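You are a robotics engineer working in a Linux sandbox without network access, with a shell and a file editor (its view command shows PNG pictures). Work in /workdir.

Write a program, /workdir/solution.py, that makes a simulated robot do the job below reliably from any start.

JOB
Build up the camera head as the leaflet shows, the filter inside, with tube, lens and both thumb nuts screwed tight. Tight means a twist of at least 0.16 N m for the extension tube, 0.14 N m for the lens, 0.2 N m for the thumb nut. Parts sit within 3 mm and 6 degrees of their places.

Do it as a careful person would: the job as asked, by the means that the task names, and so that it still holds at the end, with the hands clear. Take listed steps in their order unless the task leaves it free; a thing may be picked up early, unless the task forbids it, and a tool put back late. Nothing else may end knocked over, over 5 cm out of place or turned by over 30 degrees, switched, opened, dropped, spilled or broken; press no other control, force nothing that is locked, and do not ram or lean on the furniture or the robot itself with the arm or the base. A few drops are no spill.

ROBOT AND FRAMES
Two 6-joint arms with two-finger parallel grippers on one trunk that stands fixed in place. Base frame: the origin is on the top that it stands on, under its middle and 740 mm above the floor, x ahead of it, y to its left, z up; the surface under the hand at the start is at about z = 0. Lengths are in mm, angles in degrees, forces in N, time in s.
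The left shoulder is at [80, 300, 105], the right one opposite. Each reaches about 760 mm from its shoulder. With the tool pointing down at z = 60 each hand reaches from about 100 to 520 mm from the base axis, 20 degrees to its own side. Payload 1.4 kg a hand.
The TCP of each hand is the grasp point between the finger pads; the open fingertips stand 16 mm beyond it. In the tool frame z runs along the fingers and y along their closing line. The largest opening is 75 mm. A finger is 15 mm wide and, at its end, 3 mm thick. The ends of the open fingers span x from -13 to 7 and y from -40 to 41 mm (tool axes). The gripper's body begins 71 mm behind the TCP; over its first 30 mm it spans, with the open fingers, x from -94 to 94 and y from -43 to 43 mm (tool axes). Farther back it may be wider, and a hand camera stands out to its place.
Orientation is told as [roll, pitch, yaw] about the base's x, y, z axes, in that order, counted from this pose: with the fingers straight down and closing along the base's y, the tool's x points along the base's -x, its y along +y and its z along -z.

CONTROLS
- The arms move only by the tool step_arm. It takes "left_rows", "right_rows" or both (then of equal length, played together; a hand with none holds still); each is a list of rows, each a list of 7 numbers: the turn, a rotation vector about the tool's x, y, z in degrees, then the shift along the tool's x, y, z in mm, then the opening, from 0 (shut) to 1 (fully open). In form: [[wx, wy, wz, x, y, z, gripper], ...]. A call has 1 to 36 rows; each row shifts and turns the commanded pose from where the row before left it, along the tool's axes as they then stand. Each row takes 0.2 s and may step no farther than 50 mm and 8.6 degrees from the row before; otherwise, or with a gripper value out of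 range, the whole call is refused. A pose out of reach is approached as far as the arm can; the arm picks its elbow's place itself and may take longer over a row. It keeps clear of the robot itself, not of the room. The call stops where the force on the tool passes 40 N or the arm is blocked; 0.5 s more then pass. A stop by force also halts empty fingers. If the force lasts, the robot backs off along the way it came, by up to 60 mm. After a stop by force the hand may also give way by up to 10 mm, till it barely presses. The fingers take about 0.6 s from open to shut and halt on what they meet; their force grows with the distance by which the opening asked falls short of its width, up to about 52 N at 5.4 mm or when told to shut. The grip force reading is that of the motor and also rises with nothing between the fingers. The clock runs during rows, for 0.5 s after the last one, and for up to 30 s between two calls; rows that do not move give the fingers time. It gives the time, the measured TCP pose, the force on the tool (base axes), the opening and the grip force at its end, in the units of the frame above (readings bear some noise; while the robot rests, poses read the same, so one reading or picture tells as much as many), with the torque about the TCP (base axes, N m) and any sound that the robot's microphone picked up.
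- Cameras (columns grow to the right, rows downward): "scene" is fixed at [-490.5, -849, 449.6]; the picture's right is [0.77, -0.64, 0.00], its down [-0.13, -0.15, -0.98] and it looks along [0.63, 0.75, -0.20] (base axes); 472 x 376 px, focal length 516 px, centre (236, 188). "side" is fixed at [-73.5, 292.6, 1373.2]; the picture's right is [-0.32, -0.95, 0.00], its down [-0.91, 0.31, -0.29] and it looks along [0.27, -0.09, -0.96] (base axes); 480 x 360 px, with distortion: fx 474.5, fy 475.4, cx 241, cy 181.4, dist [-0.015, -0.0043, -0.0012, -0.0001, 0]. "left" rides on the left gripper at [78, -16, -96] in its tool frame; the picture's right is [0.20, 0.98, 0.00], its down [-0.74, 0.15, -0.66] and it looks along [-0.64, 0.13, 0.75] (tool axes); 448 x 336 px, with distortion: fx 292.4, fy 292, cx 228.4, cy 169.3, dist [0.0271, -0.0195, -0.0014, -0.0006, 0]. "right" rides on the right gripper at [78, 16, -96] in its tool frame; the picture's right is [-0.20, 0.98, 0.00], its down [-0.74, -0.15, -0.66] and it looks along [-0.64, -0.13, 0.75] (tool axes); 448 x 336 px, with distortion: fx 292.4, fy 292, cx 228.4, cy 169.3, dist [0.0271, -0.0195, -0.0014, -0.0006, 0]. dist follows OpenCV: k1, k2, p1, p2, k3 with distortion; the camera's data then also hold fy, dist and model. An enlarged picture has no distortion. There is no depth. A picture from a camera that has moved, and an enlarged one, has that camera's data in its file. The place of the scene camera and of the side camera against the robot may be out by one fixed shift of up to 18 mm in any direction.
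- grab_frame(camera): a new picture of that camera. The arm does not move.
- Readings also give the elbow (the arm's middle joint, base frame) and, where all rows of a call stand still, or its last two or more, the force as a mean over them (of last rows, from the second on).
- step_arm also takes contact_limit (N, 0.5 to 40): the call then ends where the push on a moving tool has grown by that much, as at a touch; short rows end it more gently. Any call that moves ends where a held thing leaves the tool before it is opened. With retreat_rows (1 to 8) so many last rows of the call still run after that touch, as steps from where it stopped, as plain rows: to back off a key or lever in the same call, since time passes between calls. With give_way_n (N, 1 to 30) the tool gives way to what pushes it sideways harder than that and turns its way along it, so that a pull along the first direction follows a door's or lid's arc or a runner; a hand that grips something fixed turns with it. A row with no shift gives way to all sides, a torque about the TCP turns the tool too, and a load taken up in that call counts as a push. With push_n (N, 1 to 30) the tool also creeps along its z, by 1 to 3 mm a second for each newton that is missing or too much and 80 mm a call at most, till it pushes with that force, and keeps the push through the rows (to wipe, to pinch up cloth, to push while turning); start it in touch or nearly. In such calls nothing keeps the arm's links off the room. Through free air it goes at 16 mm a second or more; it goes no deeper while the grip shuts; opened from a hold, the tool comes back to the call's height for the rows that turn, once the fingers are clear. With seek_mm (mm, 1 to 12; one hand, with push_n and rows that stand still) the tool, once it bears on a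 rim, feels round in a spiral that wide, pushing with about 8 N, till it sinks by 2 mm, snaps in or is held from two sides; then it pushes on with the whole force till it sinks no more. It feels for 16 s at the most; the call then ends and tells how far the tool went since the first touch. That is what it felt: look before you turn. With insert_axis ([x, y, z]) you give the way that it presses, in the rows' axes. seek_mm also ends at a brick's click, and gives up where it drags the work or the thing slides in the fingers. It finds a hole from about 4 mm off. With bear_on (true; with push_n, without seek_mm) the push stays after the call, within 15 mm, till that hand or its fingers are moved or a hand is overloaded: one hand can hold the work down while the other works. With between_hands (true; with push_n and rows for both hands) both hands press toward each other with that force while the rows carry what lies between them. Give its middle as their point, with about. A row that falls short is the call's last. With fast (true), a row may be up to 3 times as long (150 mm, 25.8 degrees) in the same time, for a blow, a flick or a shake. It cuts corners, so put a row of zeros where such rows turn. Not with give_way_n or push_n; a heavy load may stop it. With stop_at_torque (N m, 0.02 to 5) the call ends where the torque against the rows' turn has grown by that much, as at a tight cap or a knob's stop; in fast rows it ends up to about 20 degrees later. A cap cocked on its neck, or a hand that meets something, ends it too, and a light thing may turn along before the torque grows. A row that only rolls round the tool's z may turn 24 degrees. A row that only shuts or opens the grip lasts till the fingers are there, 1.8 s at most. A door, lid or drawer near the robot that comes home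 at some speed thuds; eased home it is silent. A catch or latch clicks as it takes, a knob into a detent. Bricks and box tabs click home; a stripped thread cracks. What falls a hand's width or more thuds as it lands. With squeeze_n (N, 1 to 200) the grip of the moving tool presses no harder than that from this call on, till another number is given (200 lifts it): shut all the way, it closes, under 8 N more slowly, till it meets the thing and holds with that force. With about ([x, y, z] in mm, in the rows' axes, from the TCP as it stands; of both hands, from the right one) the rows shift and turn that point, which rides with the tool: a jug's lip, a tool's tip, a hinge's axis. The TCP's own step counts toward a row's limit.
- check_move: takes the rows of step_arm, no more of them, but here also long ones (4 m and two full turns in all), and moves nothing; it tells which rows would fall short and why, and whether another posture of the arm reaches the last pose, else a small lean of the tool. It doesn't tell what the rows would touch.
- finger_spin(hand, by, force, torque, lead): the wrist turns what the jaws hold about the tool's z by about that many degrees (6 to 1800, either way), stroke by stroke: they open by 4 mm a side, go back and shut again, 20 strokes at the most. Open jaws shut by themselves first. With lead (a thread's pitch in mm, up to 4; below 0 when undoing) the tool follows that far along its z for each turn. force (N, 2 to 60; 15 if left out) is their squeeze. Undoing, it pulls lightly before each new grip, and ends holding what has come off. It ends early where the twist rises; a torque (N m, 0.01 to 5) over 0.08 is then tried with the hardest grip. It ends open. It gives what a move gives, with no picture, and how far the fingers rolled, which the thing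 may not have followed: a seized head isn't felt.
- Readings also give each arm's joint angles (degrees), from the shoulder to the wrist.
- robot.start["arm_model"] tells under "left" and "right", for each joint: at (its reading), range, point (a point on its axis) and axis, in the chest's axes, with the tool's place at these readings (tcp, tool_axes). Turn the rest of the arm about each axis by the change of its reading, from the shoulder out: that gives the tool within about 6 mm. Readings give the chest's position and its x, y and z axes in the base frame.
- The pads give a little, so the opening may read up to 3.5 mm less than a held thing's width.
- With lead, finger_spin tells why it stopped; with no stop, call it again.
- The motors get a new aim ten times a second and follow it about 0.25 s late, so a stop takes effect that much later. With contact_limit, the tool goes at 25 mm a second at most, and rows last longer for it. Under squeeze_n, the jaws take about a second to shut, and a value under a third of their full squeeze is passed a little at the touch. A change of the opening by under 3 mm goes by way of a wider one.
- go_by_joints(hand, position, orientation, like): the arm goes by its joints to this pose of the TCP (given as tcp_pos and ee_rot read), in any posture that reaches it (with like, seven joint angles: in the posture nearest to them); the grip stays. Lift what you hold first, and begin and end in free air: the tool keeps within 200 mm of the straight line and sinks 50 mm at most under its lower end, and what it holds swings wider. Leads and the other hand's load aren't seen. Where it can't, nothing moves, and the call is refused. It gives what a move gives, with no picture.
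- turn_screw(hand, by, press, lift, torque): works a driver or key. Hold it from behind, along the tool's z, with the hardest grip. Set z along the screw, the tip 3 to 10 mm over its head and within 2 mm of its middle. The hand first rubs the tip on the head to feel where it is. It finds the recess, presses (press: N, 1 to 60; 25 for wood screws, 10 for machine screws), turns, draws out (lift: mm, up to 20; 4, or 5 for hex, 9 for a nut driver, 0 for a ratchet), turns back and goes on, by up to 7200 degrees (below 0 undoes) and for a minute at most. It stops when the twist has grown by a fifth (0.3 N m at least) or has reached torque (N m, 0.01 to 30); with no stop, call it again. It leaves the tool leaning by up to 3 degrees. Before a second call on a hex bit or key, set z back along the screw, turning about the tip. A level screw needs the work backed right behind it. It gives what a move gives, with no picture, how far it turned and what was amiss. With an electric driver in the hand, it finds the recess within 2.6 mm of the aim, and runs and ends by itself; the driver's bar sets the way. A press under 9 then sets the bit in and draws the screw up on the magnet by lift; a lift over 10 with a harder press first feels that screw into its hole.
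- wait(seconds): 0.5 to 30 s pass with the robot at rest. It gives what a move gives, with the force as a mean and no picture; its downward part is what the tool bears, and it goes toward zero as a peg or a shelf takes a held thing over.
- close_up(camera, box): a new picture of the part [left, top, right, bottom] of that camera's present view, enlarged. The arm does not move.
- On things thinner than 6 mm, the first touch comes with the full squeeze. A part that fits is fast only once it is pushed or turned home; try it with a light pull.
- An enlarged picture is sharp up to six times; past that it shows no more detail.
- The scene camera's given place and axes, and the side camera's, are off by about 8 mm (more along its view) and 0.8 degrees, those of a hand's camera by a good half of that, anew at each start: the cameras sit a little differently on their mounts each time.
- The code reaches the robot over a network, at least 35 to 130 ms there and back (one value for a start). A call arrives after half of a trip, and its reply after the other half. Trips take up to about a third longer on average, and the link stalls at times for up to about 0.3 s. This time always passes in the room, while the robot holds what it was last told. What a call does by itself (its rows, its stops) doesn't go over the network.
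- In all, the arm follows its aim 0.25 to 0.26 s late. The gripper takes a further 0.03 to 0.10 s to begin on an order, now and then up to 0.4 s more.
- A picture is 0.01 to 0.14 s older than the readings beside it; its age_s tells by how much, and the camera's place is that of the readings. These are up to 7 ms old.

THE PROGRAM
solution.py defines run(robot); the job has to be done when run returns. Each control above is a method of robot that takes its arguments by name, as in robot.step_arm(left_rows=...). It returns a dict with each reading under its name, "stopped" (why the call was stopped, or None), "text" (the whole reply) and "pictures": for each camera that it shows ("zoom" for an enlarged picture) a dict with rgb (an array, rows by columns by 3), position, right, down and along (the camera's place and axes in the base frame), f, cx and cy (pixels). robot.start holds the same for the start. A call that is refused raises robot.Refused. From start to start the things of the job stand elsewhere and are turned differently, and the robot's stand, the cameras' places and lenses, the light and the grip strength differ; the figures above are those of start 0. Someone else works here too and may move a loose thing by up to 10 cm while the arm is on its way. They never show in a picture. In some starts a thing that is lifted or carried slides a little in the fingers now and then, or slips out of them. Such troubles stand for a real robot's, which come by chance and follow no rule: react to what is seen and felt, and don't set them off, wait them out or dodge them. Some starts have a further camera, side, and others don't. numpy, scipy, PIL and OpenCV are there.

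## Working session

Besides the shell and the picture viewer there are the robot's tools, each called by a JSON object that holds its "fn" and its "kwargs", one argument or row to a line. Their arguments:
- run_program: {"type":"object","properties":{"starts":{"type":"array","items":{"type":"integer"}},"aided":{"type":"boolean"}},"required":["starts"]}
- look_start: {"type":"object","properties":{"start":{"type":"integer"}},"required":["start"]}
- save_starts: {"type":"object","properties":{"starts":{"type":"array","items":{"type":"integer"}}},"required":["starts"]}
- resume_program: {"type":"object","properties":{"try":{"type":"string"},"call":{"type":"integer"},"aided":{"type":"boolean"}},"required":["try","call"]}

Start 0 reads:
clock: 0.0
left_tcp_pos: [398.3, 294.4, 125.7]
left_ee_rot: [-0.7, 0.4, 0.2]
left_force: [0.0, -0.9, -0.1]
left_torque: [-0.03, -0.01, -0.02]
left_finger_gap: 75.0
left_grip_force: 0.1
left_joint angles: [0.5, 25.3, 0.0, 73.5, 81.6, 89.3, 0.7]
left_elbow: [193.1, 299.1, 344.0]
right_tcp_pos: [396.9, -294.7, 127.2]
right_ee_rot: [0.7, 1.9, -0.2]
right_force: [0.1, -0.3, 0.3]
right_torque: [0.0, 0.03, -0.01]
right_finger_gap: 75.0
right_grip_force: 0.0
right_joint angles: [0.5, 26.5, 0.0, 71.7, 83.7, 89.3, 0.7]
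right_elbow: [198.0, -299.2, 341.0]
chest position: [0.1, -0.1, 105.1]
chest axes: [[1.0, 0.0, 0.0], [0.0, 1.0, 0.0], [0.0, 0.0, 1.0]]
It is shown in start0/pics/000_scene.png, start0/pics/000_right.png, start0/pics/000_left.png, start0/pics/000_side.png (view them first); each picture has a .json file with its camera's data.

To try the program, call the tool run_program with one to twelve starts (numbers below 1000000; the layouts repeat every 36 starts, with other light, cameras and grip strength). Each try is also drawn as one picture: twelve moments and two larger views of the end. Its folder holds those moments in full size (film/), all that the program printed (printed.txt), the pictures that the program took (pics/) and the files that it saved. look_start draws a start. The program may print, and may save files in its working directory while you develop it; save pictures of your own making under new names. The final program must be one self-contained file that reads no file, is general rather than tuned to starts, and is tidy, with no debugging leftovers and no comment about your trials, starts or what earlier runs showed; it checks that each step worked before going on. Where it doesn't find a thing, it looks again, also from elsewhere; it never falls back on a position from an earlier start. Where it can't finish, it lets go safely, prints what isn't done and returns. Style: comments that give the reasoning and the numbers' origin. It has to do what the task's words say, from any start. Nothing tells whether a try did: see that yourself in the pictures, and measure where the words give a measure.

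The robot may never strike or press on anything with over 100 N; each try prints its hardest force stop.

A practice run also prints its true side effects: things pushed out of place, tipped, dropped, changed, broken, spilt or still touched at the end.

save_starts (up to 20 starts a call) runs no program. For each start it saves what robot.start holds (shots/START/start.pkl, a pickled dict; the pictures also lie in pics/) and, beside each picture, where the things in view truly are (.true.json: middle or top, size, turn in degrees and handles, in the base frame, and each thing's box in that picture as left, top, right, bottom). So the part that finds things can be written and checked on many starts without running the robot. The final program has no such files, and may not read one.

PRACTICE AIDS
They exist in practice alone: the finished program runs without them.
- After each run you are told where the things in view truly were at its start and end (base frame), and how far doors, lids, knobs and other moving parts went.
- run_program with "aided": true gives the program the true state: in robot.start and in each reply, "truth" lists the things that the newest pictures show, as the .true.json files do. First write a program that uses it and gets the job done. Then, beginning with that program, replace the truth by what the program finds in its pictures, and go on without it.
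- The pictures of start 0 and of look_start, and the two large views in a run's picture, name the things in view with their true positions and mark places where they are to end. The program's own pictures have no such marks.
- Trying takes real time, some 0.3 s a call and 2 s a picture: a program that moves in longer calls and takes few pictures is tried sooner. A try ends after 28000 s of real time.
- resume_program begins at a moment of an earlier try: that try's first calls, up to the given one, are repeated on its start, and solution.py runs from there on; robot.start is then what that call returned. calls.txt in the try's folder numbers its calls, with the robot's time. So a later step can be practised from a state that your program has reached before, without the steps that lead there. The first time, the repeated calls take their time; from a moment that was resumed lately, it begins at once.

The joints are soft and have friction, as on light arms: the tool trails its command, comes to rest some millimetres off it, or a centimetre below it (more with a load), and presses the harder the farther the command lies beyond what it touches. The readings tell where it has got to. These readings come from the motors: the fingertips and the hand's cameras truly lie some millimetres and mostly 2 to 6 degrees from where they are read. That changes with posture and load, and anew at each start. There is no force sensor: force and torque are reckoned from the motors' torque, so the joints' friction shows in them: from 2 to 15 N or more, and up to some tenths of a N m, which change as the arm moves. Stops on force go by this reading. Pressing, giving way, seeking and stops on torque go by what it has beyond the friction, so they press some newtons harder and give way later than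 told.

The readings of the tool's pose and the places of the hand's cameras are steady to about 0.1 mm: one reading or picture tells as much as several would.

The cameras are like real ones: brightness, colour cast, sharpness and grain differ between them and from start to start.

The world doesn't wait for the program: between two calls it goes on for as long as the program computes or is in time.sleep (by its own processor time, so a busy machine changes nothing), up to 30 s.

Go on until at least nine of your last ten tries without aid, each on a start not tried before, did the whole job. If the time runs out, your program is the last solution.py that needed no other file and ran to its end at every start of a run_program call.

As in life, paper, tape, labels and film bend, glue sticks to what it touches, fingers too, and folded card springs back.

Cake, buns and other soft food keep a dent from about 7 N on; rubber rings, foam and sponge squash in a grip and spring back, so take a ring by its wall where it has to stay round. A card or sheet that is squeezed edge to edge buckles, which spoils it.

```bash
cd /workdir; ls -laR . | head -50; nproc; free -g; cat start0/pics/*.json
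```

```text
.:
total 16
drwxr-xr-x  4 agent agent 4096 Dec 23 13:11 .
drwxr-xr-x 22 root  root  4096 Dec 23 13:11 ..
drwxr-xr-x  2 agent agent 4096 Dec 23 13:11 pics
drwxr-xr-x  3 agent agent 4096 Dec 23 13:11 start0

./pics:
total 8
drwxr-xr-x 2 agent agent 4096 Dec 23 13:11 .
drwxr-xr-x 4 agent agent 4096 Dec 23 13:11 ..

./start0:
total 12
drwxr-xr-x 3 agent agent 4096 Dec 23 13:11 .
drwxr-xr-x 4 agent agent 4096 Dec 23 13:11 ..
drwxr-xr-x 2 agent agent 4096 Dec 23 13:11 pics

./start0/pics:
total 920
drwxr-xr-x 2 agent agent   4096 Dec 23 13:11 .
drwxr-xr-x 3 agent agent   4096 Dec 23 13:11 ..
-rw-r--r-- 1 agent agent    276 Jan  1  1970 000_left.json
-rw-r--r-- 1 agent agent 194513 Jan  1  1970 000_left.png
-rw-r--r-- 1 agent agent    275 Jan  1  1970 000_right.json
-rw-r--r-- 1 agent agent 178805 Jan  1  1970 000_right.png
-rw-r--r-- 1 agent agent    195 Jan  1  1970 000_scene.json
-rw-r--r-- 1 agent agent 281166 Jan  1  1970 000_scene.png
-rw-r--r-- 1 agent agent    276 Jan  1  1970 000_side.json
-rw-r--r-- 1 agent agent 254947 Jan  1  1970 000_side.png
2
               total        used        free      shared  buff/cache   available
Mem:               3           0           3           0           0           3
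Swap:              0           0           0
{"position": [321.2, 277.7, 223.2], "right": [-0.2062, 0.9785, -0.0093], "down": [0.7431, 0.1627, 0.6491], "along": [0.6367, 0.1269, -0.7606], "f": 292.4, "cx": 228.4, "cy": 169.3, "fy": 292.0, "dist": [0.0271, -0.0195, -0.0014, -0.0006, 0], "model": "radial", "age_s": 0.031}{"position": [321.9, -279.6, 225.6], "right": [0.207, 0.9783, 0.0056], "down": [0.7594, -0.1643, 0.6295], "along": [0.6168, -0.1261, -0.777], "f": 292.4, "cx": 228.4, "cy": 169.3, "fy": 292.0, "dist": [0.0271, -0.0195, -0.0014, -0.0006, 0], "model": "radial", "age_s": 0.036}{"position": [-490.5, -849.0, 449.6], "right": [0.7686, -0.6398, 0.0], "down": [-0.127, -0.1526, -0.9801], "along": [0.627, 0.7533, -0.1985], "f": 516.5, "cx": 236.0, "cy": 188.0, "age_s": 0.016}{"position": [-73.5, 292.6, 1373.2], "right": [-0.3223, -0.9466, 0.0], "down": [-0.906, 0.3085, -0.2897], "along": [0.2742, -0.0934, -0.9571], "f": 474.5, "cx": 241.0, "cy": 181.4, "fy": 475.4, "dist": [-0.015, -0.0043, -0.0012, -0.0001, 0], "model": "radial", "age_s": 0.045}
```

View /workdir/start0/pics/000_scene.png

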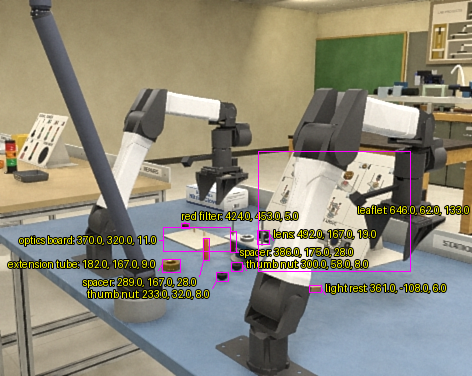

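View /workdir/start0/pics/000_right.png

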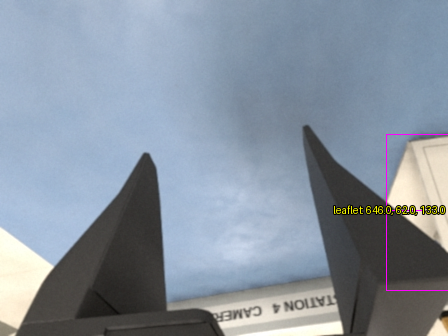

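View /workdir/start0/pics/000_left.png

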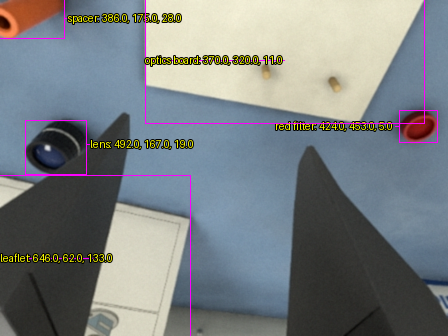

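View /workdir/start0/pics/000_side.png

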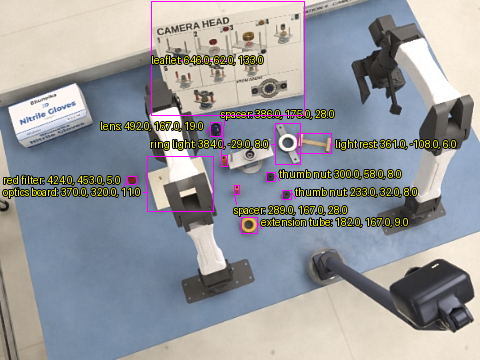

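{"fn": "save_starts", "kwargs": {
  "starts": [0,1,2,3,4,5,6,7,8,9,10,11,12,13,14,15,16,17,18,19]
}}

```text
shots/0: start.pkl, pics/000_scene.true.json, pics/000_right.true.json, pics/000_left.true.json, pics/000_side.true.json
shots/1: start.pkl, pics/000_scene.true.json, pics/000_right.true.json, pics/000_left.true.json, pics/000_side.true.json
shots/2: start.pkl, pics/000_scene.true.json, pics/000_right.true.json, pics/000_left.true.json, pics/000_side.true.json
shots/3: start.pkl, pics/000_scene.true.json, pics/000_right.true.json, pics/000_left.true.json, pics/000_side.true.json
shots/4: start.pkl, pics/000_scene.true.json, pics/000_right.true.json, pics/000_left.true.json, pics/000_side.true.json
shots/5: start.pkl, pics/000_scene.true.json, pics/000_right.true.json, pics/000_left.true.json, pics/000_side.true.json
shots/6: start.pkl, pics/000_scene.true.json, pics/000_right.true.json, pics/000_left.true.json, pics/000_side.true.json
shots/7: start.pkl, pics/000_scene.true.json, pics/000_right.true.json, pics/000_left.true.json, pics/000_side.true.json
shots/8: start.pkl, pics/000_scene.true.json, pics/000_right.true.json, pics/000_left.true.json, pics/000_side.true.json
shots/9: start.pkl, pics/000_scene.true.json, pics/000_right.true.json, pics/000_left.true.json, pics/000_side.true.json
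shots/10: start.pkl, pics/000_scene.true.json, pics/000_right.true.json, pics/000_left.true.json, pics/000_side.true.json
shots/11: start.pkl, pics/000_scene.true.json, pics/000_right.true.json, pics/000_left.true.json, pics/000_side.true.json
shots/12: start.pkl, pics/000_scene.true.json, pics/000_right.true.json, pics/000_left.true.json, pics/000_side.true.json
shots/13: start.pkl, pics/000_scene.true.json, pics/000_right.true.json, pics/000_left.true.json, pics/000_side.true.json
shots/14: start.pkl, pics/000_scene.true.json, pics/000_right.true.json, pics/000_left.true.json, pics/000_side.true.json
shots/15: start.pkl, pics/000_scene.true.json, pics/000_right.true.json, pics/000_left.true.json, pics/000_side.true.json
shots/16: start.pkl, pics/000_scene.true.json, pics/000_right.true.json, pics/000_left.true.json, pics/000_side.true.json
shots/17: start.pkl, pics/000_scene.true.json, pics/000_right.true.json, pics/000_left.true.json, pics/000_side.true.json
shots/18: start.pkl, pics/000_scene.true.json, pics/000_right.true.json, pics/000_left.true.json, pics/000_side.true.json
shots/19: start.pkl, pics/000_scene.true.json, pics/000_right.true.json, pics/000_left.true.json, pics/000_side.true.json
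```

```bash
cd /workdir; ls -R shots | head -40; cat shots/0/pics/*side*.true.json; python3 -c "
import pickle
d=pickle.load(open('shots/0/start.pkl','rb'))
for k,v in d.items():
    if k!='pictures': print(k,v)
"
```

```text
shots:
0
1
10
11
12
13
14
15
16
17
18
19
2
3
4
5
6
7
8
9

shots/0:
pics
start.pkl

shots/0/pics:
000_left.json
000_left.png
000_left.true.json
000_right.json
000_right.png
000_right.true.json
000_scene.json
000_scene.png
000_scene.true.json
000_side.json
000_side.png
000_side.true.json

{"time_s": 0.0, "things": [{"name": "red filter", "centre": [424.0, 453.0, 5.0], "size": [24.0, 24.0, 9.0], "yaw": 92.0, "tilt": 0, "foot_top_z": [0.0, 9.0], "box": [127, 176, 136, 184]}, {"name": "ring light", "centre": [384.0, -29.0, 8.0], "size": [134.0, 57.0, 16.0], "yaw": 4.0, "tilt": 0, "foot_top_z": [0.0, 16.0], "box": [275, 123, 300, 164]}, {"name": "spacer", "centre": [386.0, 175.0, 28.0], "size": [14.0, 15.0, 56.0], "yaw": -169.0, "tilt": 2, "foot_top_z": [0.0, 57.0], "box": [221, 155, 227, 166]}, {"name": "spacer", "centre": [289.0, 167.0, 28.0], "size": [14.0, 15.0, 56.0], "yaw": -17.0, "tilt": 0, "foot_top_z": [0.0, 56.0], "box": [234, 185, 239, 194]}, {"name": "extension tube", "centre": [182.0, 167.0, 9.0], "size": [43.0, 43.0, 17.0], "yaw": -65.0, "tilt": 0, "foot_top_z": [0.0, 17.0], "box": [241, 217, 257, 233]}, {"name": "lens", "centre": [492.0, 167.0, 19.0], "size": [32.0, 33.0, 37.0], "yaw": 1.0, "tilt": 0, "foot_top_z": [0.0, 37.0], "box": [210, 122, 221, 136]}, {"name": "thumb nut", "centre": [233.0, 32.0, 8.0], "size": [25.0, 25.0, 15.0], "yaw": 79.0, "tilt": 0, "foot_top_z": [0.0, 15.0], "box": [282, 190, 291, 199]}, {"name": "thumb nut", "centre": [300.0, 58.0, 8.0], "size": [25.0, 25.0, 15.0], "yaw": 128.0, "tilt": 0, "foot_top_z": [0.0,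 15.0], "box": [266, 172, 275, 181]}, {"name": "optics board", "centre": [370.0, 320.0, 11.0], "size": [170.0, 120.0, 22.0], "yaw": -90.0, "tilt": 0, "foot_top_z": [0.0, 22.0], "box": [147, 156, 213, 211]}, {"name": "light rest", "centre": [361.0, -108.0, 6.0], "size": [96.0, 44.0, 12.0], "yaw": -120.0, "tilt": 0, "foot_top_z": [0.0, 12.0], "box": [297, 133, 331, 153]}, {"name": "leaflet", "centre": [646.0, 62.0, 133.0], "size": [420.0, 193.0, 265.0], "yaw": -97.0, "tilt": 0, "foot_top_z": [0.0, 265.0], "box": [151, 1, 304, 115]}]}stopped None
text clock: 0.0
left_tcp_pos: [398.3, 294.4, 125.7]
left_ee_rot: [-0.7, 0.4, 0.2]
left_force: [0.0, -0.9, -0.1]
left_torque: [-0.03, -0.01, -0.02]
left_finger_gap: 75.0
left_grip_force: 0.1
left_joint angles: [0.5, 25.3, 0.0, 73.5, 81.6, 89.3, 0.7]
left_elbow: [193.1, 299.1, 344.0]
right_tcp_pos: [396.9, -294.7, 127.2]
right_ee_rot: [0.7, 1.9, -0.2]
right_force: [0.1, -0.3, 0.3]
right_torque: [0.0, 0.03, -0.01]
right_finger_gap: 75.0
right_grip_force: 0.0
right_joint angles: [0.5, 26.5, 0.0, 71.7, 83.7, 89.3, 0.7]
right_elbow: [198.0, -299.2, 341.0]
chest position: [0.1, -0.1, 105.1]
chest axes: [[1.0, 0.0, 0.0], [0.0, 1.0, 0.0], [0.0, 0.0, 1.0]]
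clock 0.0
left_tcp_pos [398.3, 294.4, 125.7]
left_ee_rot [-0.7, 0.4, 0.2]
left_force [0.0, -0.9, -0.1]
left_torque [-0.03, -0.01, -0.02]
left_finger_gap 75.0
left_grip_force 0.1
left_joint angles [0.5, 25.3, 0.0, 73.5, 81.6, 89.3, 0.7]
left_elbow [193.1, 299.1, 344.0]
right_tcp_pos [396.9, -294.7, 127.2]
right_ee_rot [0.7, 1.9, -0.2]
right_force [0.1, -0.3, 0.3]
right_torque [0.0, 0.03, -0.01]
right_finger_gap 75.0
right_grip_force 0.0
right_joint angles [0.5, 26.5, 0.0, 71.7, 83.7, 89.3, 0.7]
right_elbow [198.0, -299.2, 341.0]
chest position [0.1, -0.1, 105.1]
chest axes [[1.0, 0.0, 0.0], [0.0, 1.0, 0.0], [0.0, 0.0, 1.0]]
arm_model {'left': {'at': [0.55, 25.28, 0.0, 73.47, 81.64, 89.32, 0.73], 'range': [[-148.0, 173.0], [-88.0, 118.0], [0.0, 0.0], [2.0, 175.0], [-88.0, 88.0], [2.0, 178.0], [-118.0, 118.0]], 'point': [[60.0, 300.0, -40.9], [80.0, 299.8, 0.0], [80.0, 299.8, 0.0], [192.7, 298.7, 238.8], [444.0, 296.3, 260.8], [483.0, 296.0, 186.5], [443.3, 295.9, 151.5]], 'axis': [[0.0, 0.0, -1.0], [0.0095, 1.0, 0.0], [0.0, 0.0, 0.0], [0.0095, 1.0, 0.0], [0.0095, 1.0, 0.0], [0.9999, -0.0095, -0.0067], [0.0068, 0.0119, 0.9999]], 'slides': [False, False, False, False, False, False, False], 'tcp': [398.4, 294.2, 20.8], 'tool_axes': [[-1.0, -0.0032, 0.0068], [-0.0032, 0.9999, -0.0119], [-0.0068, -0.0119, -0.9999]]}, 'right': {'at': [0.49, 26.46, 0.0, 71.7, 83.71, 89.3, 0.69], 'range': [[-148.0, 173.0], [-88.0, 118.0], [0.0, 0.0], [2.0, 175.0], [-88.0, 88.0], [2.0, 178.0], [-118.0, 118.0]], 'point': [[60.0, -300.0, -40.9], [80.0, -299.8, 0.0], [80.0, -299.8, 0.0], [197.6, -298.8, 236.4], [448.6, -296.7, 261.0], [485.7, -296.4, 185.8], [445.1, -296.3, 151.8]], 'axis': [[0.0, 0.0, 1.0], [-0.0085, 1.0, 0.0], [0.0, 0.0, 0.0], [-0.0085, 1.0, 0.0], [-0.0085, 1.0, 0.0], [-0.9994, -0.0085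, 0.0326], [-0.0327, 0.012, -0.9994]], 'slides': [False, False, False, False, False, False, False], 'tcp': [396.8, -294.6, 22.3], 'tool_axes': [[-0.9995, 0.0036, 0.0327], [0.004, 0.9999, 0.0119], [-0.0327, 0.012, -0.9994]]}}
```

{"fn": "save_starts", "kwargs": {
  "starts": [20,21,22,23,24,25,26,27,28,29,30,31,32,33,34,35]
}}

```text
shots/20: start.pkl, pics/000_scene.true.json, pics/000_right.true.json, pics/000_left.true.json, pics/000_side.true.json
shots/21: start.pkl, pics/000_scene.true.json, pics/000_right.true.json, pics/000_left.true.json, pics/000_side.true.json
shots/22: start.pkl, pics/000_scene.true.json, pics/000_right.true.json, pics/000_left.true.json, pics/000_side.true.json
shots/23: start.pkl, pics/000_scene.true.json, pics/000_right.true.json, pics/000_left.true.json, pics/000_side.true.json
shots/24: start.pkl, pics/000_scene.true.json, pics/000_right.true.json, pics/000_left.true.json, pics/000_side.true.json
shots/25: start.pkl, pics/000_scene.true.json, pics/000_right.true.json, pics/000_left.true.json, pics/000_side.true.json
shots/26: start.pkl, pics/000_scene.true.json, pics/000_right.true.json, pics/000_left.true.json, pics/000_side.true.json
shots/27: start.pkl, pics/000_scene.true.json, pics/000_right.true.json, pics/000_left.true.json, pics/000_side.true.json
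shots/28: start.pkl, pics/000_scene.true.json, pics/000_right.true.json, pics/000_left.true.json, pics/000_side.true.json
shots/29: start.pkl, pics/000_scene.true.json, pics/000_right.true.json, pics/000_left.true.json, pics/000_side.true.json
shots/30: start.pkl, pics/000_scene.true.json, pics/000_right.true.json, pics/000_left.true.json, pics/000_side.true.json
shots/31: start.pkl, pics/000_scene.true.json, pics/000_right.true.json, pics/000_left.true.json, pics/000_side.true.json
shots/32: start.pkl, pics/000_scene.true.json, pics/000_right.true.json, pics/000_left.true.json, pics/000_side.true.json
shots/33: start.pkl, pics/000_scene.true.json, pics/000_right.true.json, pics/000_left.true.json, pics/000_side.true.json
shots/34: start.pkl, pics/000_scene.true.json, pics/000_right.true.json, pics/000_left.true.json, pics/000_side.true.json
shots/35: start.pkl, pics/000_scene.true.json, pics/000_right.true.json, pics/000_left.true.json, pics/000_side.true.json
```

```bash
cd /workdir; python3 -c "
import pickle,json,glob,os
import numpy as np
from PIL import Image
for s in range(36):
    th={}
    for f in glob.glob(f'shots/{s}/pics/*.true.json'):
        for t in json.load(open(f))['things']:
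            th[(t['name'],tuple(t['centre']))]=t
    print(s, os.path.exists(f'shots/{s}/pics/000_side.png'))
    for k in sorted(th):
        t=th[k]; print('   ',t['name'],t['centre'],t['size'],t['yaw'],t['tilt'], {k:v for k,v in t.items() if k not in ('name','centre','size','yaw','tilt','box','foot_top_z')})
" | head -150; python3 -c "import cv2,scipy,numpy;print(cv2.__version__,scipy.__version__,numpy.__version__)"; pip list 2>/dev/null
```

```text
0 True
    extension tube [182.0, 167.0, 9.0] [43.0, 43.0, 17.0] -65.0 0 {}
    leaflet [646.0, 62.0, 133.0] [420.0, 193.0, 265.0] -97.0 0 {}
    lens [492.0, 167.0, 19.0] [32.0, 33.0, 37.0] 1.0 0 {}
    light rest [361.0, -108.0, 6.0] [96.0, 44.0, 12.0] -120.0 0 {}
    optics board [370.0, 320.0, 11.0] [170.0, 120.0, 22.0] -90.0 0 {}
    red filter [424.0, 453.0, 5.0] [24.0, 24.0, 9.0] 92.0 0 {}
    ring light [384.0, -29.0, 8.0] [134.0, 57.0, 16.0] 4.0 0 {}
    spacer [289.0, 167.0, 28.0] [14.0, 15.0, 56.0] -17.0 0 {}
    spacer [386.0, 175.0, 28.0] [14.0, 15.0, 56.0] -169.0 2 {}
    thumb nut [233.0, 32.0, 8.0] [25.0, 25.0, 15.0] 79.0 0 {}
    thumb nut [300.0, 58.0, 8.0] [25.0, 25.0, 15.0] 128.0 0 {}
1 True
    box of nitrile gloves [690.0, 380.0, 33.0] [215.0, 122.0, 66.0] -86.0 0 {}
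    extension tube [249.0, 158.0, 13.0] [43.0, 43.0, 17.0] -174.0 12 {}
    leaflet [671.0, -200.0, 133.0] [420.0, 193.0, 265.0] -87.0 0 {}
    lens [513.0, -249.0, 19.0] [32.0, 33.0, 37.0] -73.0 0 {}
    light rest [331.0, -289.0, 6.0] [96.0, 44.0, 12.0] -57.0 0 {}
    optics board [330.0, 112.0, 11.0] [170.0, 120.0, 22.0] -78.0 0 {}
    red filter [508.0, -21.0, 5.0] [24.0, 24.0, 9.0] 168.0 0 {}
    ring light [260.0, -314.0, 8.0] [134.0, 57.0, 16.0] -34.0 0 {}
    spacer [377.0, -25.0, 28.0] [14.0, 15.0, 56.0] 166.0 0 {}
    spacer [442.0, -117.0, 28.0] [14.0, 15.0, 56.0] -48.0 0 {}
    thumb nut [303.0, -156.0, 8.0] [25.0, 25.0, 15.0] -73.0 0 {}
    thumb nut [498.0, -432.0, 8.0] [25.0, 25.0, 15.0] 169.0 0 {}
2 True
    box of nitrile gloves [690.0, 480.0, 33.0] [215.0, 122.0, 66.0] -86.0 0 {}
    extension tube [430.0, -145.0, 9.0] [43.0, 43.0, 17.0] -80.0 0 {}
    leaflet [667.0, 11.0, 133.0] [420.0, 193.0, 265.0] -95.0 0 {}
    lens [491.0, 257.0, 19.0] [32.0, 33.0, 37.0] -115.0 0 {}
    light rest [410.0, -270.0, 6.0] [96.0, 44.0, 12.0] -90.0 0 {}
    optics board [370.0, 170.0, 11.0] [170.0, 120.0, 22.0] -90.0 0 {}
    red filter [347.0, -135.0, 5.0] [24.0, 24.0, 9.0] 41.0 0 {}
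    ring light [207.0, -416.0, 8.0] [134.0, 57.0, 16.0] -51.0 0 {}
    spacer [260.0, -8.0, 28.0] [14.0, 15.0, 56.0] -13.0 0 {}
    spacer [413.0, 107.0, 34.0] [14.0, 15.0, 56.0] 140.0 0 {}
    thumb nut [207.0, 102.0, 8.0] [25.0, 25.0, 15.0] -70.0 0 {}
    thumb nut [213.0, -374.0, 8.0] [25.0, 25.0, 15.0] -150.0 0 {}
3 True
    box of nitrile gloves [690.0, 580.0, 33.0] [215.0, 122.0, 66.0] -86.0 0 {}
    extension tube [275.0, 8.0, 9.0] [43.0, 43.0, 17.0] -65.0 0 {}
    leaflet [653.0, 66.0, 133.0] [420.0, 193.0, 265.0] -81.0 0 {}
    lens [429.0, -72.0, 19.0] [32.0, 33.0, 37.0] -118.0 0 {}
    light rest [410.0, -170.0, 6.0] [96.0, 44.0, 12.0] -90.0 0 {}
    optics board [370.0, 270.0, 11.0] [170.0, 120.0, 22.0] -90.0 0 {}
    red filter [256.0, 261.0, 5.0] [24.0, 24.0, 9.0] 85.0 0 {}
    ring light [254.0, -67.0, 8.0] [134.0, 57.0, 16.0] 0.0 0 {}
    spacer [302.0, 72.0, 28.0] [14.0, 15.0, 56.0] 104.0 0 {}
    spacer [434.0, 133.0, 28.0] [14.0, 15.0, 56.0] -97.0 0 {}
    thumb nut [295.0, -296.0, 8.0] [25.0, 25.0, 15.0] 106.0 0 {}
    thumb nut [335.0, -178.0, 8.0] [25.0, 25.0, 15.0] 172.0 0 {}
4 True
    box of nitrile gloves [640.0, 430.0, 33.0] [215.0, 122.0, 66.0] -86.0 0 {}
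    extension tube [189.0, -131.0, 9.0] [43.0, 43.0, 17.0] -55.0 0 {}
    leaflet [608.0, -24.0, 133.0] [420.0, 193.0, 265.0] -84.0 0 {}
    lens [230.0, -37.0, 19.0] [32.0, 33.0, 37.0] -106.0 0 {}
    light rest [360.0, -320.0, 6.0] [96.0, 44.0, 12.0] -90.0 0 {}
    optics board [320.0, 120.0, 11.0] [170.0, 120.0, 22.0] -90.0 0 {}
    red filter [412.0, 111.0, 5.0] [24.0, 24.0, 9.0] 2.0 0 {}
    ring light [267.0, -212.0, 8.0] [134.0, 57.0, 16.0] -176.0 0 {}
    spacer [201.0, 26.0, 28.0] [14.0, 15.0, 56.0] -71.0 0 {}
    spacer [442.0, -102.0, 28.0] [14.0, 15.0, 56.0] 16.0 0 {}
    thumb nut [291.0, -392.0, 8.0] [25.0, 25.0, 15.0] -132.0 0 {}
    thumb nut [326.0, 2.0, 8.0] [25.0, 25.0, 15.0] 114.0 0 {}
5 True
    box of nitrile gloves [690.0, 580.0, 33.0] [215.0, 122.0, 66.0] -86.0 0 {}
    extension tube [479.0, 182.0, 13.0] [43.0, 43.0, 17.0] -46.0 13 {}
    leaflet [647.0, -43.0, 133.0] [420.0, 193.0, 265.0] -91.0 0 {}
    lens [211.0, 181.0, 19.0] [32.0, 33.0, 37.0] -94.0 0 {}
    light rest [410.0, -170.0, 6.0] [96.0, 44.0, 12.0] -90.0 0 {}
    optics board [413.0, 193.0, 11.0] [170.0, 120.0, 22.0] -102.0 0 {}
    red filter [293.0, 124.0, 5.0] [24.0, 24.0, 9.0] -54.0 0 {}
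    ring light [484.0, -106.0, 8.0] [134.0, 57.0, 16.0] 84.0 0 {}
    spacer [263.0, 186.0, 28.0] [14.0, 15.0, 56.0] -68.0 0 {}
    spacer [280.0, -25.0, 28.0] [14.0, 15.0, 56.0] -167.0 0 {}
    thumb nut [134.0, -96.0, 8.0] [25.0, 25.0, 15.0] 77.0 0 {}
    thumb nut [221.0, -138.0, 8.0] [25.0, 25.0, 15.0] -14.0 0 {}
6 True
    box of nitrile gloves [640.0, 530.0, 33.0] [215.0, 122.0, 66.0] -86.0 0 {}
    extension tube [217.0, 210.0, 15.0] [43.0, 43.0, 17.0] -137.0 0 {}
    leaflet [618.0, 79.0, 133.0] [420.0, 193.0, 265.0] -92.0 0 {}
    lens [356.0, 136.0, 19.0] [32.0, 33.0, 37.0] 142.0 0 {}
    light rest [400.0, -260.0, 6.0] [96.0, 44.0, 12.0] -75.0 0 {}
    optics board [212.0, 187.0, 11.0] [170.0, 120.0, 22.0] -92.0 0 {}
    red filter [257.0, -67.0, 5.0] [24.0, 24.0, 9.0] -178.0 0 {}
    ring light [413.0, -198.0, 16.0] [134.0, 57.0, 16.0] 179.0 16 {}
    spacer [159.0, 120.0, 34.0] [14.0, 15.0, 56.0] -10.0 0 {}
    spacer [398.0, 52.0, 28.0] [14.0, 15.0, 56.0] 34.0 0 {}
    thumb nut [312.0, -252.0, 8.0] [25.0, 25.0, 15.0] 142.0 0 {}
    thumb nut [424.0, -23.0, 8.0] [25.0, 25.0, 15.0] -5.0 0 {}
7 True
    box of nitrile gloves [690.0, 480.0, 33.0] [215.0, 122.0, 66.0] -86.0 0 {}
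    extension tube [210.0, 115.0, 9.0] [43.0, 43.0, 17.0] 78.0 0 {}
    leaflet [629.0, -162.0, 133.0] [420.0, 193.0, 265.0] -102.0 0 {}
    lens [254.0, -108.0, 19.0] [32.0, 33.0, 37.0] -144.0 0 {}
    light rest [393.0, -250.0, 6.0] [96.0, 44.0, 12.0] -106.0 0 {}
    optics board [417.0, 207.0, 11.0] [170.0, 120.0, 22.0] -100.0 0 {}
    red filter [423.0, 39.0, 5.0] [24.0, 24.0, 9.0] 172.0 0 {}
    ring light [374.0, -187.0, 15.0] [134.0, 57.0, 16.0] -143.0 15 {}
    spacer [342.0, 312.0, 7.0] [14.0, 15.0, 56.0] 71.0 90 {}
    spacer [450.0, -90.0, 28.0] [14.0, 15.0, 56.0] 97.0 0 {}
    thumb nut [246.0, -27.0, 8.0] [25.0, 25.0, 15.0] -138.0 0 {}
    thumb nut [253.0, -404.0, 8.0] [25.0, 25.0, 15.0] -133.0 0 {}
8 True
    extension tube [305.0, 233.0, 9.0] [43.0, 43.0, 17.0] 57.0 0 {}
    leaflet [677.0, 183.0, 133.0] [420.0, 193.0, 265.0] -90.0 0 {}
    lens [471.0, 186.0, 19.0] [32.0, 33.0, 37.0] 3.0 0 {}
    light rest [456.0, -49.0, 6.0] [96.0, 44.0, 12.0] -123.0 0 {}
    optics board [370.0, 370.0, 11.0] [170.0, 120.0, 22.0] -90.0 0 {}
    red filter [339.0, 558.0, 5.0] [24.0, 24.0, 9.0] -169.0 0 {}
    ring light [488.0, -61.0, 15.0] [134.0, 57.0, 16.0] 110.0 9 {}
    spacer [420.0, 520.0, 28.0] [14.0, 15.0, 56.0] -162.0 0 {}
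    spacer [541.0, 215.0, 28.0] [14.0, 15.0, 56.0] -53.0 0 {}
    thumb nut [224.0, -185.0, 8.0] [25.0, 25.0, 15.0] -119.0 0 {}
    thumb nut [251.0, -135.0, 8.0] [25.0, 25.0, 15.0] 45.0 0 {}
9 True
    box of nitrile gloves [690.0, 480.0, 33.0] [215.0, 122.0, 66.0] -86.0 0 {}
    extension tube [208.0, 11.0, 9.0] [43.0, 43.0, 17.0] -82.0 0 {}
    leaflet [646.0, -61.0, 133.0] [420.0, 193.0, 265.0] -94.0 0 {}
    lens [339.0, 39.0, 19.0] [32.0, 33.0, 37.0] -9.0 0 {}
    light rest [410.0, -270.0, 6.0] [96.0, 44.0, 12.0] -90.0 0 {}
    optics board [370.0, 170.0, 11.0] [170.0, 120.0, 22.0] -90.0 0 {}
    red filter [158.0, 148.0, 5.0] [24.0, 24.0, 9.0] -63.0 0 {}
    ring light [231.0, -230.0, 8.0] [134.0, 57.0, 16.0] -19.0 0 {}
    spacer [358.0, 344.0, 28.0] [14.0, 15.0, 56.0] 38.0 0 {}
    spacer [509.0, 84.0, 28.0] [14.0, 15.0, 56.0] 20.0 0 {}
    thumb nut [278.0, -14.0, 8.0] [25.0, 25.0, 15.0] -157.0 0 {}
    thumb nut [479.0, -112.0, 8.0] [25.0, 25.0, 15.0] -42.0 0 {}
10 True
    box of nitrile gloves [690.0, 480.0, 33.0] [215.0, 122.0, 66.0] -86.0 0 {}
    extension tube [470.0, 146.0, 9.0] [43.0, 43.0, 17.0] -158.0 0 {}
    leaflet [635.0, -148.0, 133.0] [420.0, 193.0, 265.0] -95.0 0 {}
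    lens [234.0, -73.0, 19.0] [32.0, 33.0, 37.0] -40.0 0 {}
    light rest [389.0, -238.0, 6.0] [96.0, 44.0, 12.0] -104.0 0 {}
    optics board [336.0, 180.0, 11.0] [170.0, 120.0, 22.0] -101.0 0 {}
    red filter [326.0, -122.0, 5.0] [24.0, 24.0, 9.0] 29.0 0 {}
    ring light [282.0, -335.0, 8.0] [134.0, 57.0, 16.0] -144.0 0 {}
    spacer [277.0, 163.0, 34.0] [14.0, 15.0, 56.0] -147.0 0 {}
    spacer [447.0, 20.0, 28.0] [14.0, 15.0, 56.0] 47.0 0 {}
    thumb nut [321.0, -179.0, 8.0] [25.0, 25.0, 15.0] -85.0 0 {}
    thumb nut [418.0, -100.0, 8.0] [25.0, 25.0, 15.0] -138.0 0 {}
11 True
    extension tube [208.0, 239.0, 9.0] [43.0, 43.0, 17.0] -176.0 0 {}
    leaflet [662.0, 295.0, 133.0] [420.0, 193.0, 265.0] -83.0 0 {}
    lens [469.0, 358.0, 19.0] [32.0, 33.0, 37.0] -154.0 0 {}
    light rest [371.0, 30.0, 6.0] [96.0, 44.0, 12.0] -97.0 0 {}
    optics board [370.0, 470.0, 11.0] [170.0, 120.0, 22.0] -90.0 0 {}
    red filter [460.0, 414.0, 5.0] [24.0, 24.0, 9.0] 70.0 0 {}
    ring light [419.0, -45.0, 8.0] [134.0, 57.0, 16.0] -159.0 0 {}
    spacer [263.0, 368.0, 28.0] [14.0, 15.0, 56.0] -168.0 0 {}
4.12.0 1.16.1 2.3.5Traceback (most recent call last):
  File "<string>", line 12, in <module>
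    t=th[k]; print('   ',t['name'],t['centre'],t['size'],t['yaw'],t['tilt'], {k:v for k,v in t.items() if k not in ('name','centre','size','yaw','tilt','box','foot_top_z')})
             ~~~~~^^^^^^^^^^^^^^^^^^^^^^^^^^^^^^^^^^^^^^^^^^^^^^^^^^^^^^^^^^^^^^^^^^^^^^^^^^^^^^^^^^^^^^^^^^^^^^^^^^^^^^^^^^^^^^^^^^^^^^^^^^^^^^^^^^^^^^^^^^^^^^^^^^^^^^^^^^^
BrokenPipeError: [Errno 32] Broken pipe
```

```bash
cd /workdir; cat > layouts.py <<'E'
import pickle,json,glob,os
import numpy as np
def things(s):
    th={}
    for f in glob.glob(f'shots/{s}/pics/*.true.json'):
        for t in json.load(open(f))['things']:
            th[(t['name'],tuple(t['centre']))]=t
    return [th[k] for k in sorted(th)]
if __name__=='__main__':
    ab={'extension tube':'T','lens':'L','light rest':'rest','optics board':'B','red filter':'F','ring light':'R','spacer':'S','thumb nut':'N','leaflet':'leaf'}
    for s in range(36):
        out=[]
        for t in things(s):
            if t['name'].startswith('box'): continue
            c=t['centre']
            out.append(f"{ab.get(t['name'],t['name'])}({c[0]:.0f},{c[1]:.0f}"+(f",z{t['foot_top_z'][0]:.0f}" if t['foot_top_z'][0]>0.5 else '')+(f",t{t['tilt']}" if t['tilt'] else '')+(f",y{t['yaw']:.0f}" if t['name'] in('optics board','light rest') else '')+')')
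        print(s, '' if os.path.exists(f'shots/{s}/pics/000_side.png') else 'NOSIDE',' '.join(out))
E
python3 layouts.py; python3 -c "import torch" ; python3 -c "import sklearn"; python3 -c "import matplotlib"; python3 -c "import numba"; which gcc g++ cc clang
```

```text
0  T(182,167) leaf(646,62) L(492,167) rest(361,-108,y-120) B(370,320,y-90) F(424,453) R(384,-29) S(289,167) S(386,175,t2) N(233,32) N(300,58)
1  T(249,158,t12) leaf(671,-200) L(513,-249) rest(331,-289,y-57) B(330,112,y-78) F(508,-21) R(260,-314) S(377,-25) S(442,-117) N(303,-156) N(498,-432)
2  T(430,-145) leaf(667,11) L(491,257) rest(410,-270,y-90) B(370,170,y-90) F(347,-135) R(207,-416) S(260,-8) S(413,107,z6) N(207,102) N(213,-374)
3  T(275,8) leaf(653,66) L(429,-72) rest(410,-170,y-90) B(370,270,y-90) F(256,261) R(254,-67) S(302,72) S(434,133) N(295,-296) N(335,-178)
4  T(189,-131) leaf(608,-24) L(230,-37) rest(360,-320,y-90) B(320,120,y-90) F(412,111) R(267,-212) S(201,26) S(442,-102) N(291,-392) N(326,2)
5  T(479,182,t13) leaf(647,-43) L(211,181) rest(410,-170,y-90) B(413,193,y-102) F(293,124) R(484,-106) S(263,186) S(280,-25) N(134,-96) N(221,-138)
6  T(217,210,z6) leaf(618,79) L(356,136) rest(400,-260,y-75) B(212,187,y-92) F(257,-67) R(413,-198,t16) S(159,120,z6) S(398,52) N(312,-252) N(424,-23)
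7  T(210,115) leaf(629,-162) L(254,-108) rest(393,-250,y-106) B(417,207,y-100) F(423,39) R(374,-187,t15) S(342,312,t90) S(450,-90) N(246,-27) N(253,-404)
8  T(305,233) leaf(677,183) L(471,186) rest(456,-49,y-123) B(370,370,y-90) F(339,558) R(488,-61,t9) S(420,520) S(541,215) N(224,-185) N(251,-135)
9  T(208,11) leaf(646,-61) L(339,39) rest(410,-270,y-90) B(370,170,y-90) F(158,148) R(231,-230) S(358,344) S(509,84) N(278,-14) N(479,-112)
10  T(470,146) leaf(635,-148) L(234,-73) rest(389,-238,y-104) B(336,180,y-101) F(326,-122) R(282,-335) S(277,163,z6) S(447,20) N(321,-179) N(418,-100)
11  T(208,239) leaf(662,295) L(469,358) rest(371,30,y-97) B(370,470,y-90) F(460,414) R(419,-45) S(263,368) S(287,287) N(305,57) N(499,241)
12  T(464,137) leaf(662,113) L(297,160) rest(410,-170,y-90) B(370,270,y-90) F(316,55) R(389,-43) S(498,306) S(517,44) N(235,-123) N(333,-178)
13  T(224,-89) leaf(606,-107) L(169,92) rest(295,-269,y-107) B(320,220,y-90) F(368,76) R(252,-320,t12) S(256,78) S(317,92) N(281,32,t4) N(424,-98)
14  T(221,210) leaf(642,-175) L(363,287) rest(308,-160,y-113) B(349,120,y-86) F(540,308) R(298,-82,t14) S(353,139,z6) S(470,-83) N(253,-342) N(495,-333)
15  T(213,158) leaf(529,123) L(114,437) rest(360,-120,y-90) B(320,320,y-90) F(126,207) R(315,6,t3) S(190,230) S(367,186) N(193,13) N(440,-193)
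16  T(256,140) leaf(605,131) L(441,338,t90) rest(403,-120,y-105) B(331,346,y-113) F(434,202) R(384,-86,t16) S(156,134) S(430,76) N(158,-124) N(360,188)
17  T(203,178) L(305,276) rest(357,44,y-98) B(304,430,y-85) F(431,589) R(384,124,t7) S(274,433,z6) S(407,509) N(286,126) N(351,-136)
18  T(114,21) leaf(660,-123) L(223,146) rest(410,-270,y-90) B(370,170,y-90) F(484,25) R(256,-102) S(228,21) S(347,305) N(323,-264) N(418,-6)
19  T(388,277) leaf(550,84) L(158,-9) rest(310,-170,y-90) B(270,270,y-90) F(138,124) R(296,-67) S(287,146) S(393,65) N(141,40) N(338,129)
20  T(419,445,t11) leaf(544,51) L(272,248) rest(310,-70,y-90) B(344,387,y-102) F(134,231) R(114,149) S(209,392) S(316,559) N(319,42) N(388,99)
21  T(178,-77) leaf(632,-146) L(255,-207) rest(356,-418,y-114) B(370,70,y-90) F(260,115) R(363,-332) S(373,-65) S(483,-105) N(267,-119) N(428,-208)
22  T(279,-101) leaf(651,63) L(223,-9) rest(305,-306,y-98) B(370,170,y-90) F(467,262) R(312,-272,z4,t7) S(146,48) S(220,-70) N(227,-220) N(462,-139)
23  T(222,295) leaf(637,69) L(494,135) rest(410,-120,y-90) B(370,320,y-90) F(157,187) R(233,-19) S(282,89) S(486,186) N(369,-42) N(457,40)
24  T(450,344) leaf(647,240) L(289,198) rest(410,30,y-90) B(435,490,y-70) F(318,350) R(334,-74) S(399,511,z6) S(495,285) N(213,171) N(279,261)
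25  T(195,49) leaf(619,-139) L(473,39) rest(410,-370,y-90) B(370,70,y-90) F(420,204) R(230,-179) S(268,-25) S(334,70,z6) N(311,-337) N(381,-52)
26  T(170,-91) leaf(586,-41) L(299,-21) rest(360,-320,y-90) B(320,120,y-90) F(243,-62) R(396,-99) S(59,151) S(419,254) N(424,-357) N(432,-270)
27  T(482,-80) leaf(652,-8) L(441,250,z6) rest(428,-273,y-108) B(405,189,y-104) F(185,126) R(370,-295,t13) S(139,92) S(356,37) N(234,19) N(452,-184)
28  T(222,555) leaf(620,129) L(186,295) rest(410,30,y-90) B(401,497,y-97) F(476,537,t18) R(441,175,t6) S(456,273) S(632,377) N(147,59) N(289,191)
29  T(214,151) leaf(610,-44) L(412,204,z6) rest(324,-180,y-70) B(355,216,y-104) F(573,213) R(267,-270,t5) S(293,-16) S(449,32) N(226,-129) N(389,44)
30  T(540,163) leaf(593,-49) L(242,383) rest(234,-10,y-96) B(523,283,y-135) F(412,453) R(187,31,t2) S(296,78) S(494,103) N(2,97) N(381,51)
31  T(377,24) leaf(570,15) L(355,380,z6) rest(360,-120,y-90) B(360,309,y-98) F(208,116) R(195,-18) S(147,240) S(166,123,t90) N(133,-92) N(198,56)
32  T(379,84,t11) leaf(580,-29) L(432,-9) rest(316,-166,y-69) B(328,165,y-54) F(357,-10,z6) R(230,-132) S(135,185) S(440,-142) N(194,-206) N(352,-280)
33  T(327,-65) leaf(644,-121) L(535,180) rest(332,-394,y-78) B(330,114,y-90) F(277,186,z6) R(342,-498,t6) S(262,-52) S(452,-81) N(156,-107) N(443,-172)
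34  T(277,-1) leaf(654,-3) L(494,212) rest(410,-270,y-90) B(370,170,y-90) F(124,138) R(463,-14) S(166,67) S(497,138) N(167,-337) N(353,-160)
35  T(263,311) leaf(656,326) L(399,333) rest(573,20,y-118) B(370,470,y-90) F(240,398) R(505,-66,t13) S(237,202) S(525,450) N(384,-125) N(490,113)Traceback (most recent call last):
  File "<string>", line 1, in <module>
    import torch
ModuleNotFoundError: No module named 'torch'
Traceback (most recent call last):
  File "<string>", line 1, in <module>
    import sklearn
ModuleNotFoundError: No module named 'sklearn'
Traceback (most recent call last):
  File "<string>", line 1, in <module>
    import matplotlib
ModuleNotFoundError: No module named 'matplotlib'
Traceback (most recent call last):
  File "<string>", line 1, in <module>
    import numba
ModuleNotFoundError: No module named 'numba'
which: no gcc in (/usr/local/sbin:/usr/local/bin:/usr/sbin:/usr/bin:/sbin:/bin)
which: no g++ in (/usr/local/sbin:/usr/local/bin:/usr/sbin:/usr/bin:/sbin:/bin)
which: no cc in (/usr/local/sbin:/usr/local/bin:/usr/sbin:/usr/bin:/sbin:/bin)
which: no clang in (/usr/local/sbin:/usr/local/bin:/usr/sbin:/usr/bin:/sbin:/bin)
```

```bash
cd /workdir; mkdir -p v; python3 -c "
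from PIL import Image
W=Image.new('RGB',(480*3,360*3))
for i in range(9):
    W.paste(Image.open(f'shots/{i}/pics/000_side.png').resize((480,360)),(480*(i%3),360*(i//3)))
W.save('v/side9.png')
W=Image.new('RGB',(480*3,376*3))
for i in range(9):
    W.paste(Image.open(f'shots/{i}/pics/000_scene.png'),(480*(i%3),376*(i//3)))
W.save('v/scene9.png')
"; for i in 0 1 2 3 4 5 6 7 8 9 10 11; do cat shots/$i/pics/000_side.json; echo; done; for i in 0 1 2 3 4 5 ; do cat shots/$i/pics/000_scene.json; echo; cat shots/$i/pics/000_left.json; echo; done
```

```text
{"position": [-73.5, 292.6, 1373.2], "right": [-0.3223, -0.9466, 0.0], "down": [-0.906, 0.3085, -0.2897], "along": [0.2742, -0.0934, -0.9571], "f": 474.5, "cx": 241.0, "cy": 181.4, "fy": 475.4, "dist": [-0.015, -0.0043, -0.0012, -0.0001, 0], "model": "radial", "age_s": 0.045}
{"position": [-54.9, -121.1, 1406.9], "right": [0.1123, -0.9937, 0.0], "down": [-0.955, -0.1079, -0.2761], "along": [0.2744, 0.031, -0.9611], "f": 474.5, "cx": 241.0, "cy": 181.4, "fy": 475.4, "dist": [-0.015, -0.0043, -0.0012, -0.0001, 0], "model": "radial", "age_s": 0.042}
{"position": [-95.3, 363.3, 866.9], "right": [-0.6698, -0.7425, 0.0], "down": [-0.5981, 0.5396, -0.5925], "along": [0.44, -0.3969, -0.8055], "f": 445.1, "cx": 241.0, "cy": 181.4, "fy": 446.0, "dist": [-0.015, -0.0043, -0.0012, -0.0001, 0], "model": "radial", "age_s": 0.014}
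{"position": [129.5, -21.6, 1017.7], "right": [-0.3404, -0.9403, 0.0], "down": [-0.9325, 0.3376, -0.1285], "along": [0.1208, -0.0437, -0.9917], "f": 353.2, "cx": 241.0, "cy": 181.4, "fy": 353.8, "dist": [-0.015, -0.0043, -0.0012, -0.0001, 0], "model": "radial", "age_s": 0.023}
{"position": [61.2, 89.3, 1010.6], "right": [-0.4856, -0.8742, 0.0], "down": [-0.8432, 0.4684, -0.264], "along": [0.2308, -0.1282, -0.9645], "f": 409.8, "cx": 241.0, "cy": 181.4, "fy": 410.6, "dist": [-0.015, -0.0043, -0.0012, -0.0001, 0], "model": "radial", "age_s": 0.072}
{"position": [52.8, 168.7, 1013.8], "right": [-0.7153, -0.6988, 0.0], "down": [-0.6679, 0.6836, -0.2942], "along": [0.2056, -0.2105, -0.9557], "f": 388.3, "cx": 241.0, "cy": 181.4, "fy": 389.0, "dist": [-0.015, -0.0043, -0.0012, -0.0001, 0], "model": "radial", "age_s": 0.032}
{"position": [-52.8, 77.2, 1002.7], "right": [-0.3016, -0.9534, 0.0], "down": [-0.9139, 0.2891, -0.2849], "along": [0.2716, -0.0859, -0.9586], "f": 383.0, "cx": 241.0, "cy": 181.4, "fy": 383.7, "dist": [-0.015, -0.0043, -0.0012, -0.0001, 0], "model": "radial", "age_s": 0.1}
{"position": [165.3, 181.2, 1020.3], "right": [-0.8671, -0.4981, 0.0], "down": [-0.4816, 0.8383, -0.2557], "along": [0.1274, -0.2217, -0.9668], "f": 371.3, "cx": 241.0, "cy": 181.4, "fy": 372.0, "dist": [-0.015, -0.0043, -0.0012, -0.0001, 0], "model": "radial", "age_s": 0.036}
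{"position": [424.2, 65.0, 1450.8], "right": [0.4523, 0.8919, 0.0], "down": [0.8833, -0.4479, -0.1385], "along": [-0.1235, 0.0626, -0.9904], "f": 474.5, "cx": 241.0, "cy": 181.4, "fy": 475.4, "dist": [-0.015, -0.0043, -0.0012, -0.0001, 0], "model": "radial", "age_s": 0.095}
{"position": [95.2, -249.0, 988.3], "right": [0.8864, -0.4628, 0.0], "down": [-0.4369, -0.8367, -0.3302], "along": [0.1528, 0.2927, -0.9439], "f": 417.9, "cx": 241.0, "cy": 181.4, "fy": 418.7, "dist": [-0.015, -0.0043, -0.0012, -0.0001, 0], "model": "radial", "age_s": 0.031}
{"position": [78.4, 91.7, 983.1], "right": [-0.3693, -0.9293, 0.0], "down": [-0.8682, 0.345, -0.3565], "along": [0.3313, -0.1317, -0.9343], "f": 474.5, "cx": 241.0, "cy": 181.4, "fy": 475.4, "dist": [-0.015, -0.0043, -0.0012, -0.0001, 0], "model": "radial", "age_s": 0.016}
{"position": [455.7, 238.0, 1442.2], "right": [-0.4553, 0.8904, 0.0], "down": [0.8826, 0.4513, -0.1319], "along": [-0.1174, -0.0601, -0.9913], "f": 474.5, "cx": 241.0, "cy": 181.4, "fy": 475.4, "dist": [-0.015, -0.0043, -0.0012, -0.0001, 0], "model": "radial", "age_s": 0.067}
{"position": [-490.5, -849.0, 449.6], "right": [0.7686, -0.6398, 0.0], "down": [-0.127, -0.1526, -0.9801], "along": [0.627, 0.7533, -0.1985], "f": 516.5, "cx": 236.0, "cy": 188.0, "age_s": 0.016}
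{"position": [321.2, 277.7, 223.2], "right": [-0.2062, 0.9785, -0.0093], "down": [0.7431, 0.1627, 0.6491], "along": [0.6367, 0.1269, -0.7606], "f": 292.4, "cx": 228.4, "cy": 169.3, "fy": 292.0, "dist": [0.0271, -0.0195, -0.0014, -0.0006, 0], "model": "radial", "age_s": 0.031}
{"position": [-353.1, 526.2, 377.6], "right": [-0.6265, -0.7794, 0.0], "down": [-0.1573, 0.1265, -0.9794], "along": [0.7633, -0.6136, -0.2019], "f": 516.5, "cx": 236.0, "cy": 188.0, "age_s": 0.046}
{"position": [319.8, 278.2, 208.3], "right": [-0.2055, 0.9787, -0.0055], "down": [0.7486, 0.1608, 0.6431], "along": [0.6303, 0.128, -0.7657], "f": 292.4, "cx": 228.4, "cy": 169.3, "fy": 292.0, "dist": [0.0271, -0.0195, -0.0014, -0.0006, 0], "model": "radial", "age_s": 0.022}
{"position": [991.8, 270.2, 552.6], "right": [-0.3551, 0.9348, 0.0], "down": [0.4632, 0.176, -0.8686], "along": [-0.812, -0.3085, -0.4955], "f": 467.2, "cx": 236.0, "cy": 188.0, "age_s": 0.03}
{"position": [320.7, 278.5, 214.2], "right": [-0.2058, 0.9786, -0.0096], "down": [0.7404, 0.1622, 0.6523], "along": [0.6399, 0.1272, -0.7579], "f": 292.4, "cx": 228.4, "cy": 169.3, "fy": 292.0, "dist": [0.0271, -0.0195, -0.0014, -0.0006, 0], "model": "radial", "age_s": 0.046}
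{"position": [-532.1, 759.7, 506.7], "right": [-0.7044, -0.7098, 0.0], "down": [-0.206, 0.2044, -0.957], "along": [0.6793, -0.6741, -0.2902], "f": 516.5, "cx": 236.0, "cy": 188.0, "age_s": 0.039}
{"position": [320.5, 280.2, 213.4], "right": [-0.2077, 0.9781, -0.0108], "down": [0.7415, 0.1646, 0.6505], "along": [0.638, 0.1271, -0.7595], "f": 292.4, "cx": 228.4, "cy": 169.3, "fy": 292.0, "dist": [0.0271, -0.0195, -0.0014, -0.0006, 0], "model": "radial", "age_s": 0.034}
{"position": [842.2, 427.5, 501.1], "right": [-0.6862, 0.7275, 0.0], "down": [0.3043, 0.287, -0.9083], "along": [-0.6608, -0.6232, -0.4183], "f": 477.1, "cx": 236.0, "cy": 188.0, "age_s": 0.09}
{"position": [321.3, 277.8, 205.2], "right": [-0.2031, 0.9791, -0.0123], "down": [0.74, 0.1618, 0.6528], "along": [0.6412, 0.1234, -0.7574], "f": 292.4, "cx": 228.4, "cy": 169.3, "fy": 292.0, "dist": [0.0271, -0.0195, -0.0014, -0.0006, 0], "model": "radial", "age_s": 0.029}
{"position": [890.6, -381.5, 527.4], "right": [0.5627, 0.8267, 0.0], "down": [0.4126, -0.2808, -0.8666], "along": [-0.7164, 0.4876, -0.499], "f": 420.1, "cx": 236.0, "cy": 188.0, "age_s": 0.046}
{"position": [321.2, 280.8, 223.0], "right": [-0.2066, 0.9784, -0.0097], "down": [0.7392, 0.1626, 0.6536], "along": [0.641, 0.1279, -0.7568], "f": 292.4, "cx": 228.4, "cy": 169.3, "fy": 292.0, "dist": [0.0271, -0.0195, -0.0014, -0.0006, 0], "model": "radial", "age_s": 0.051}
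```

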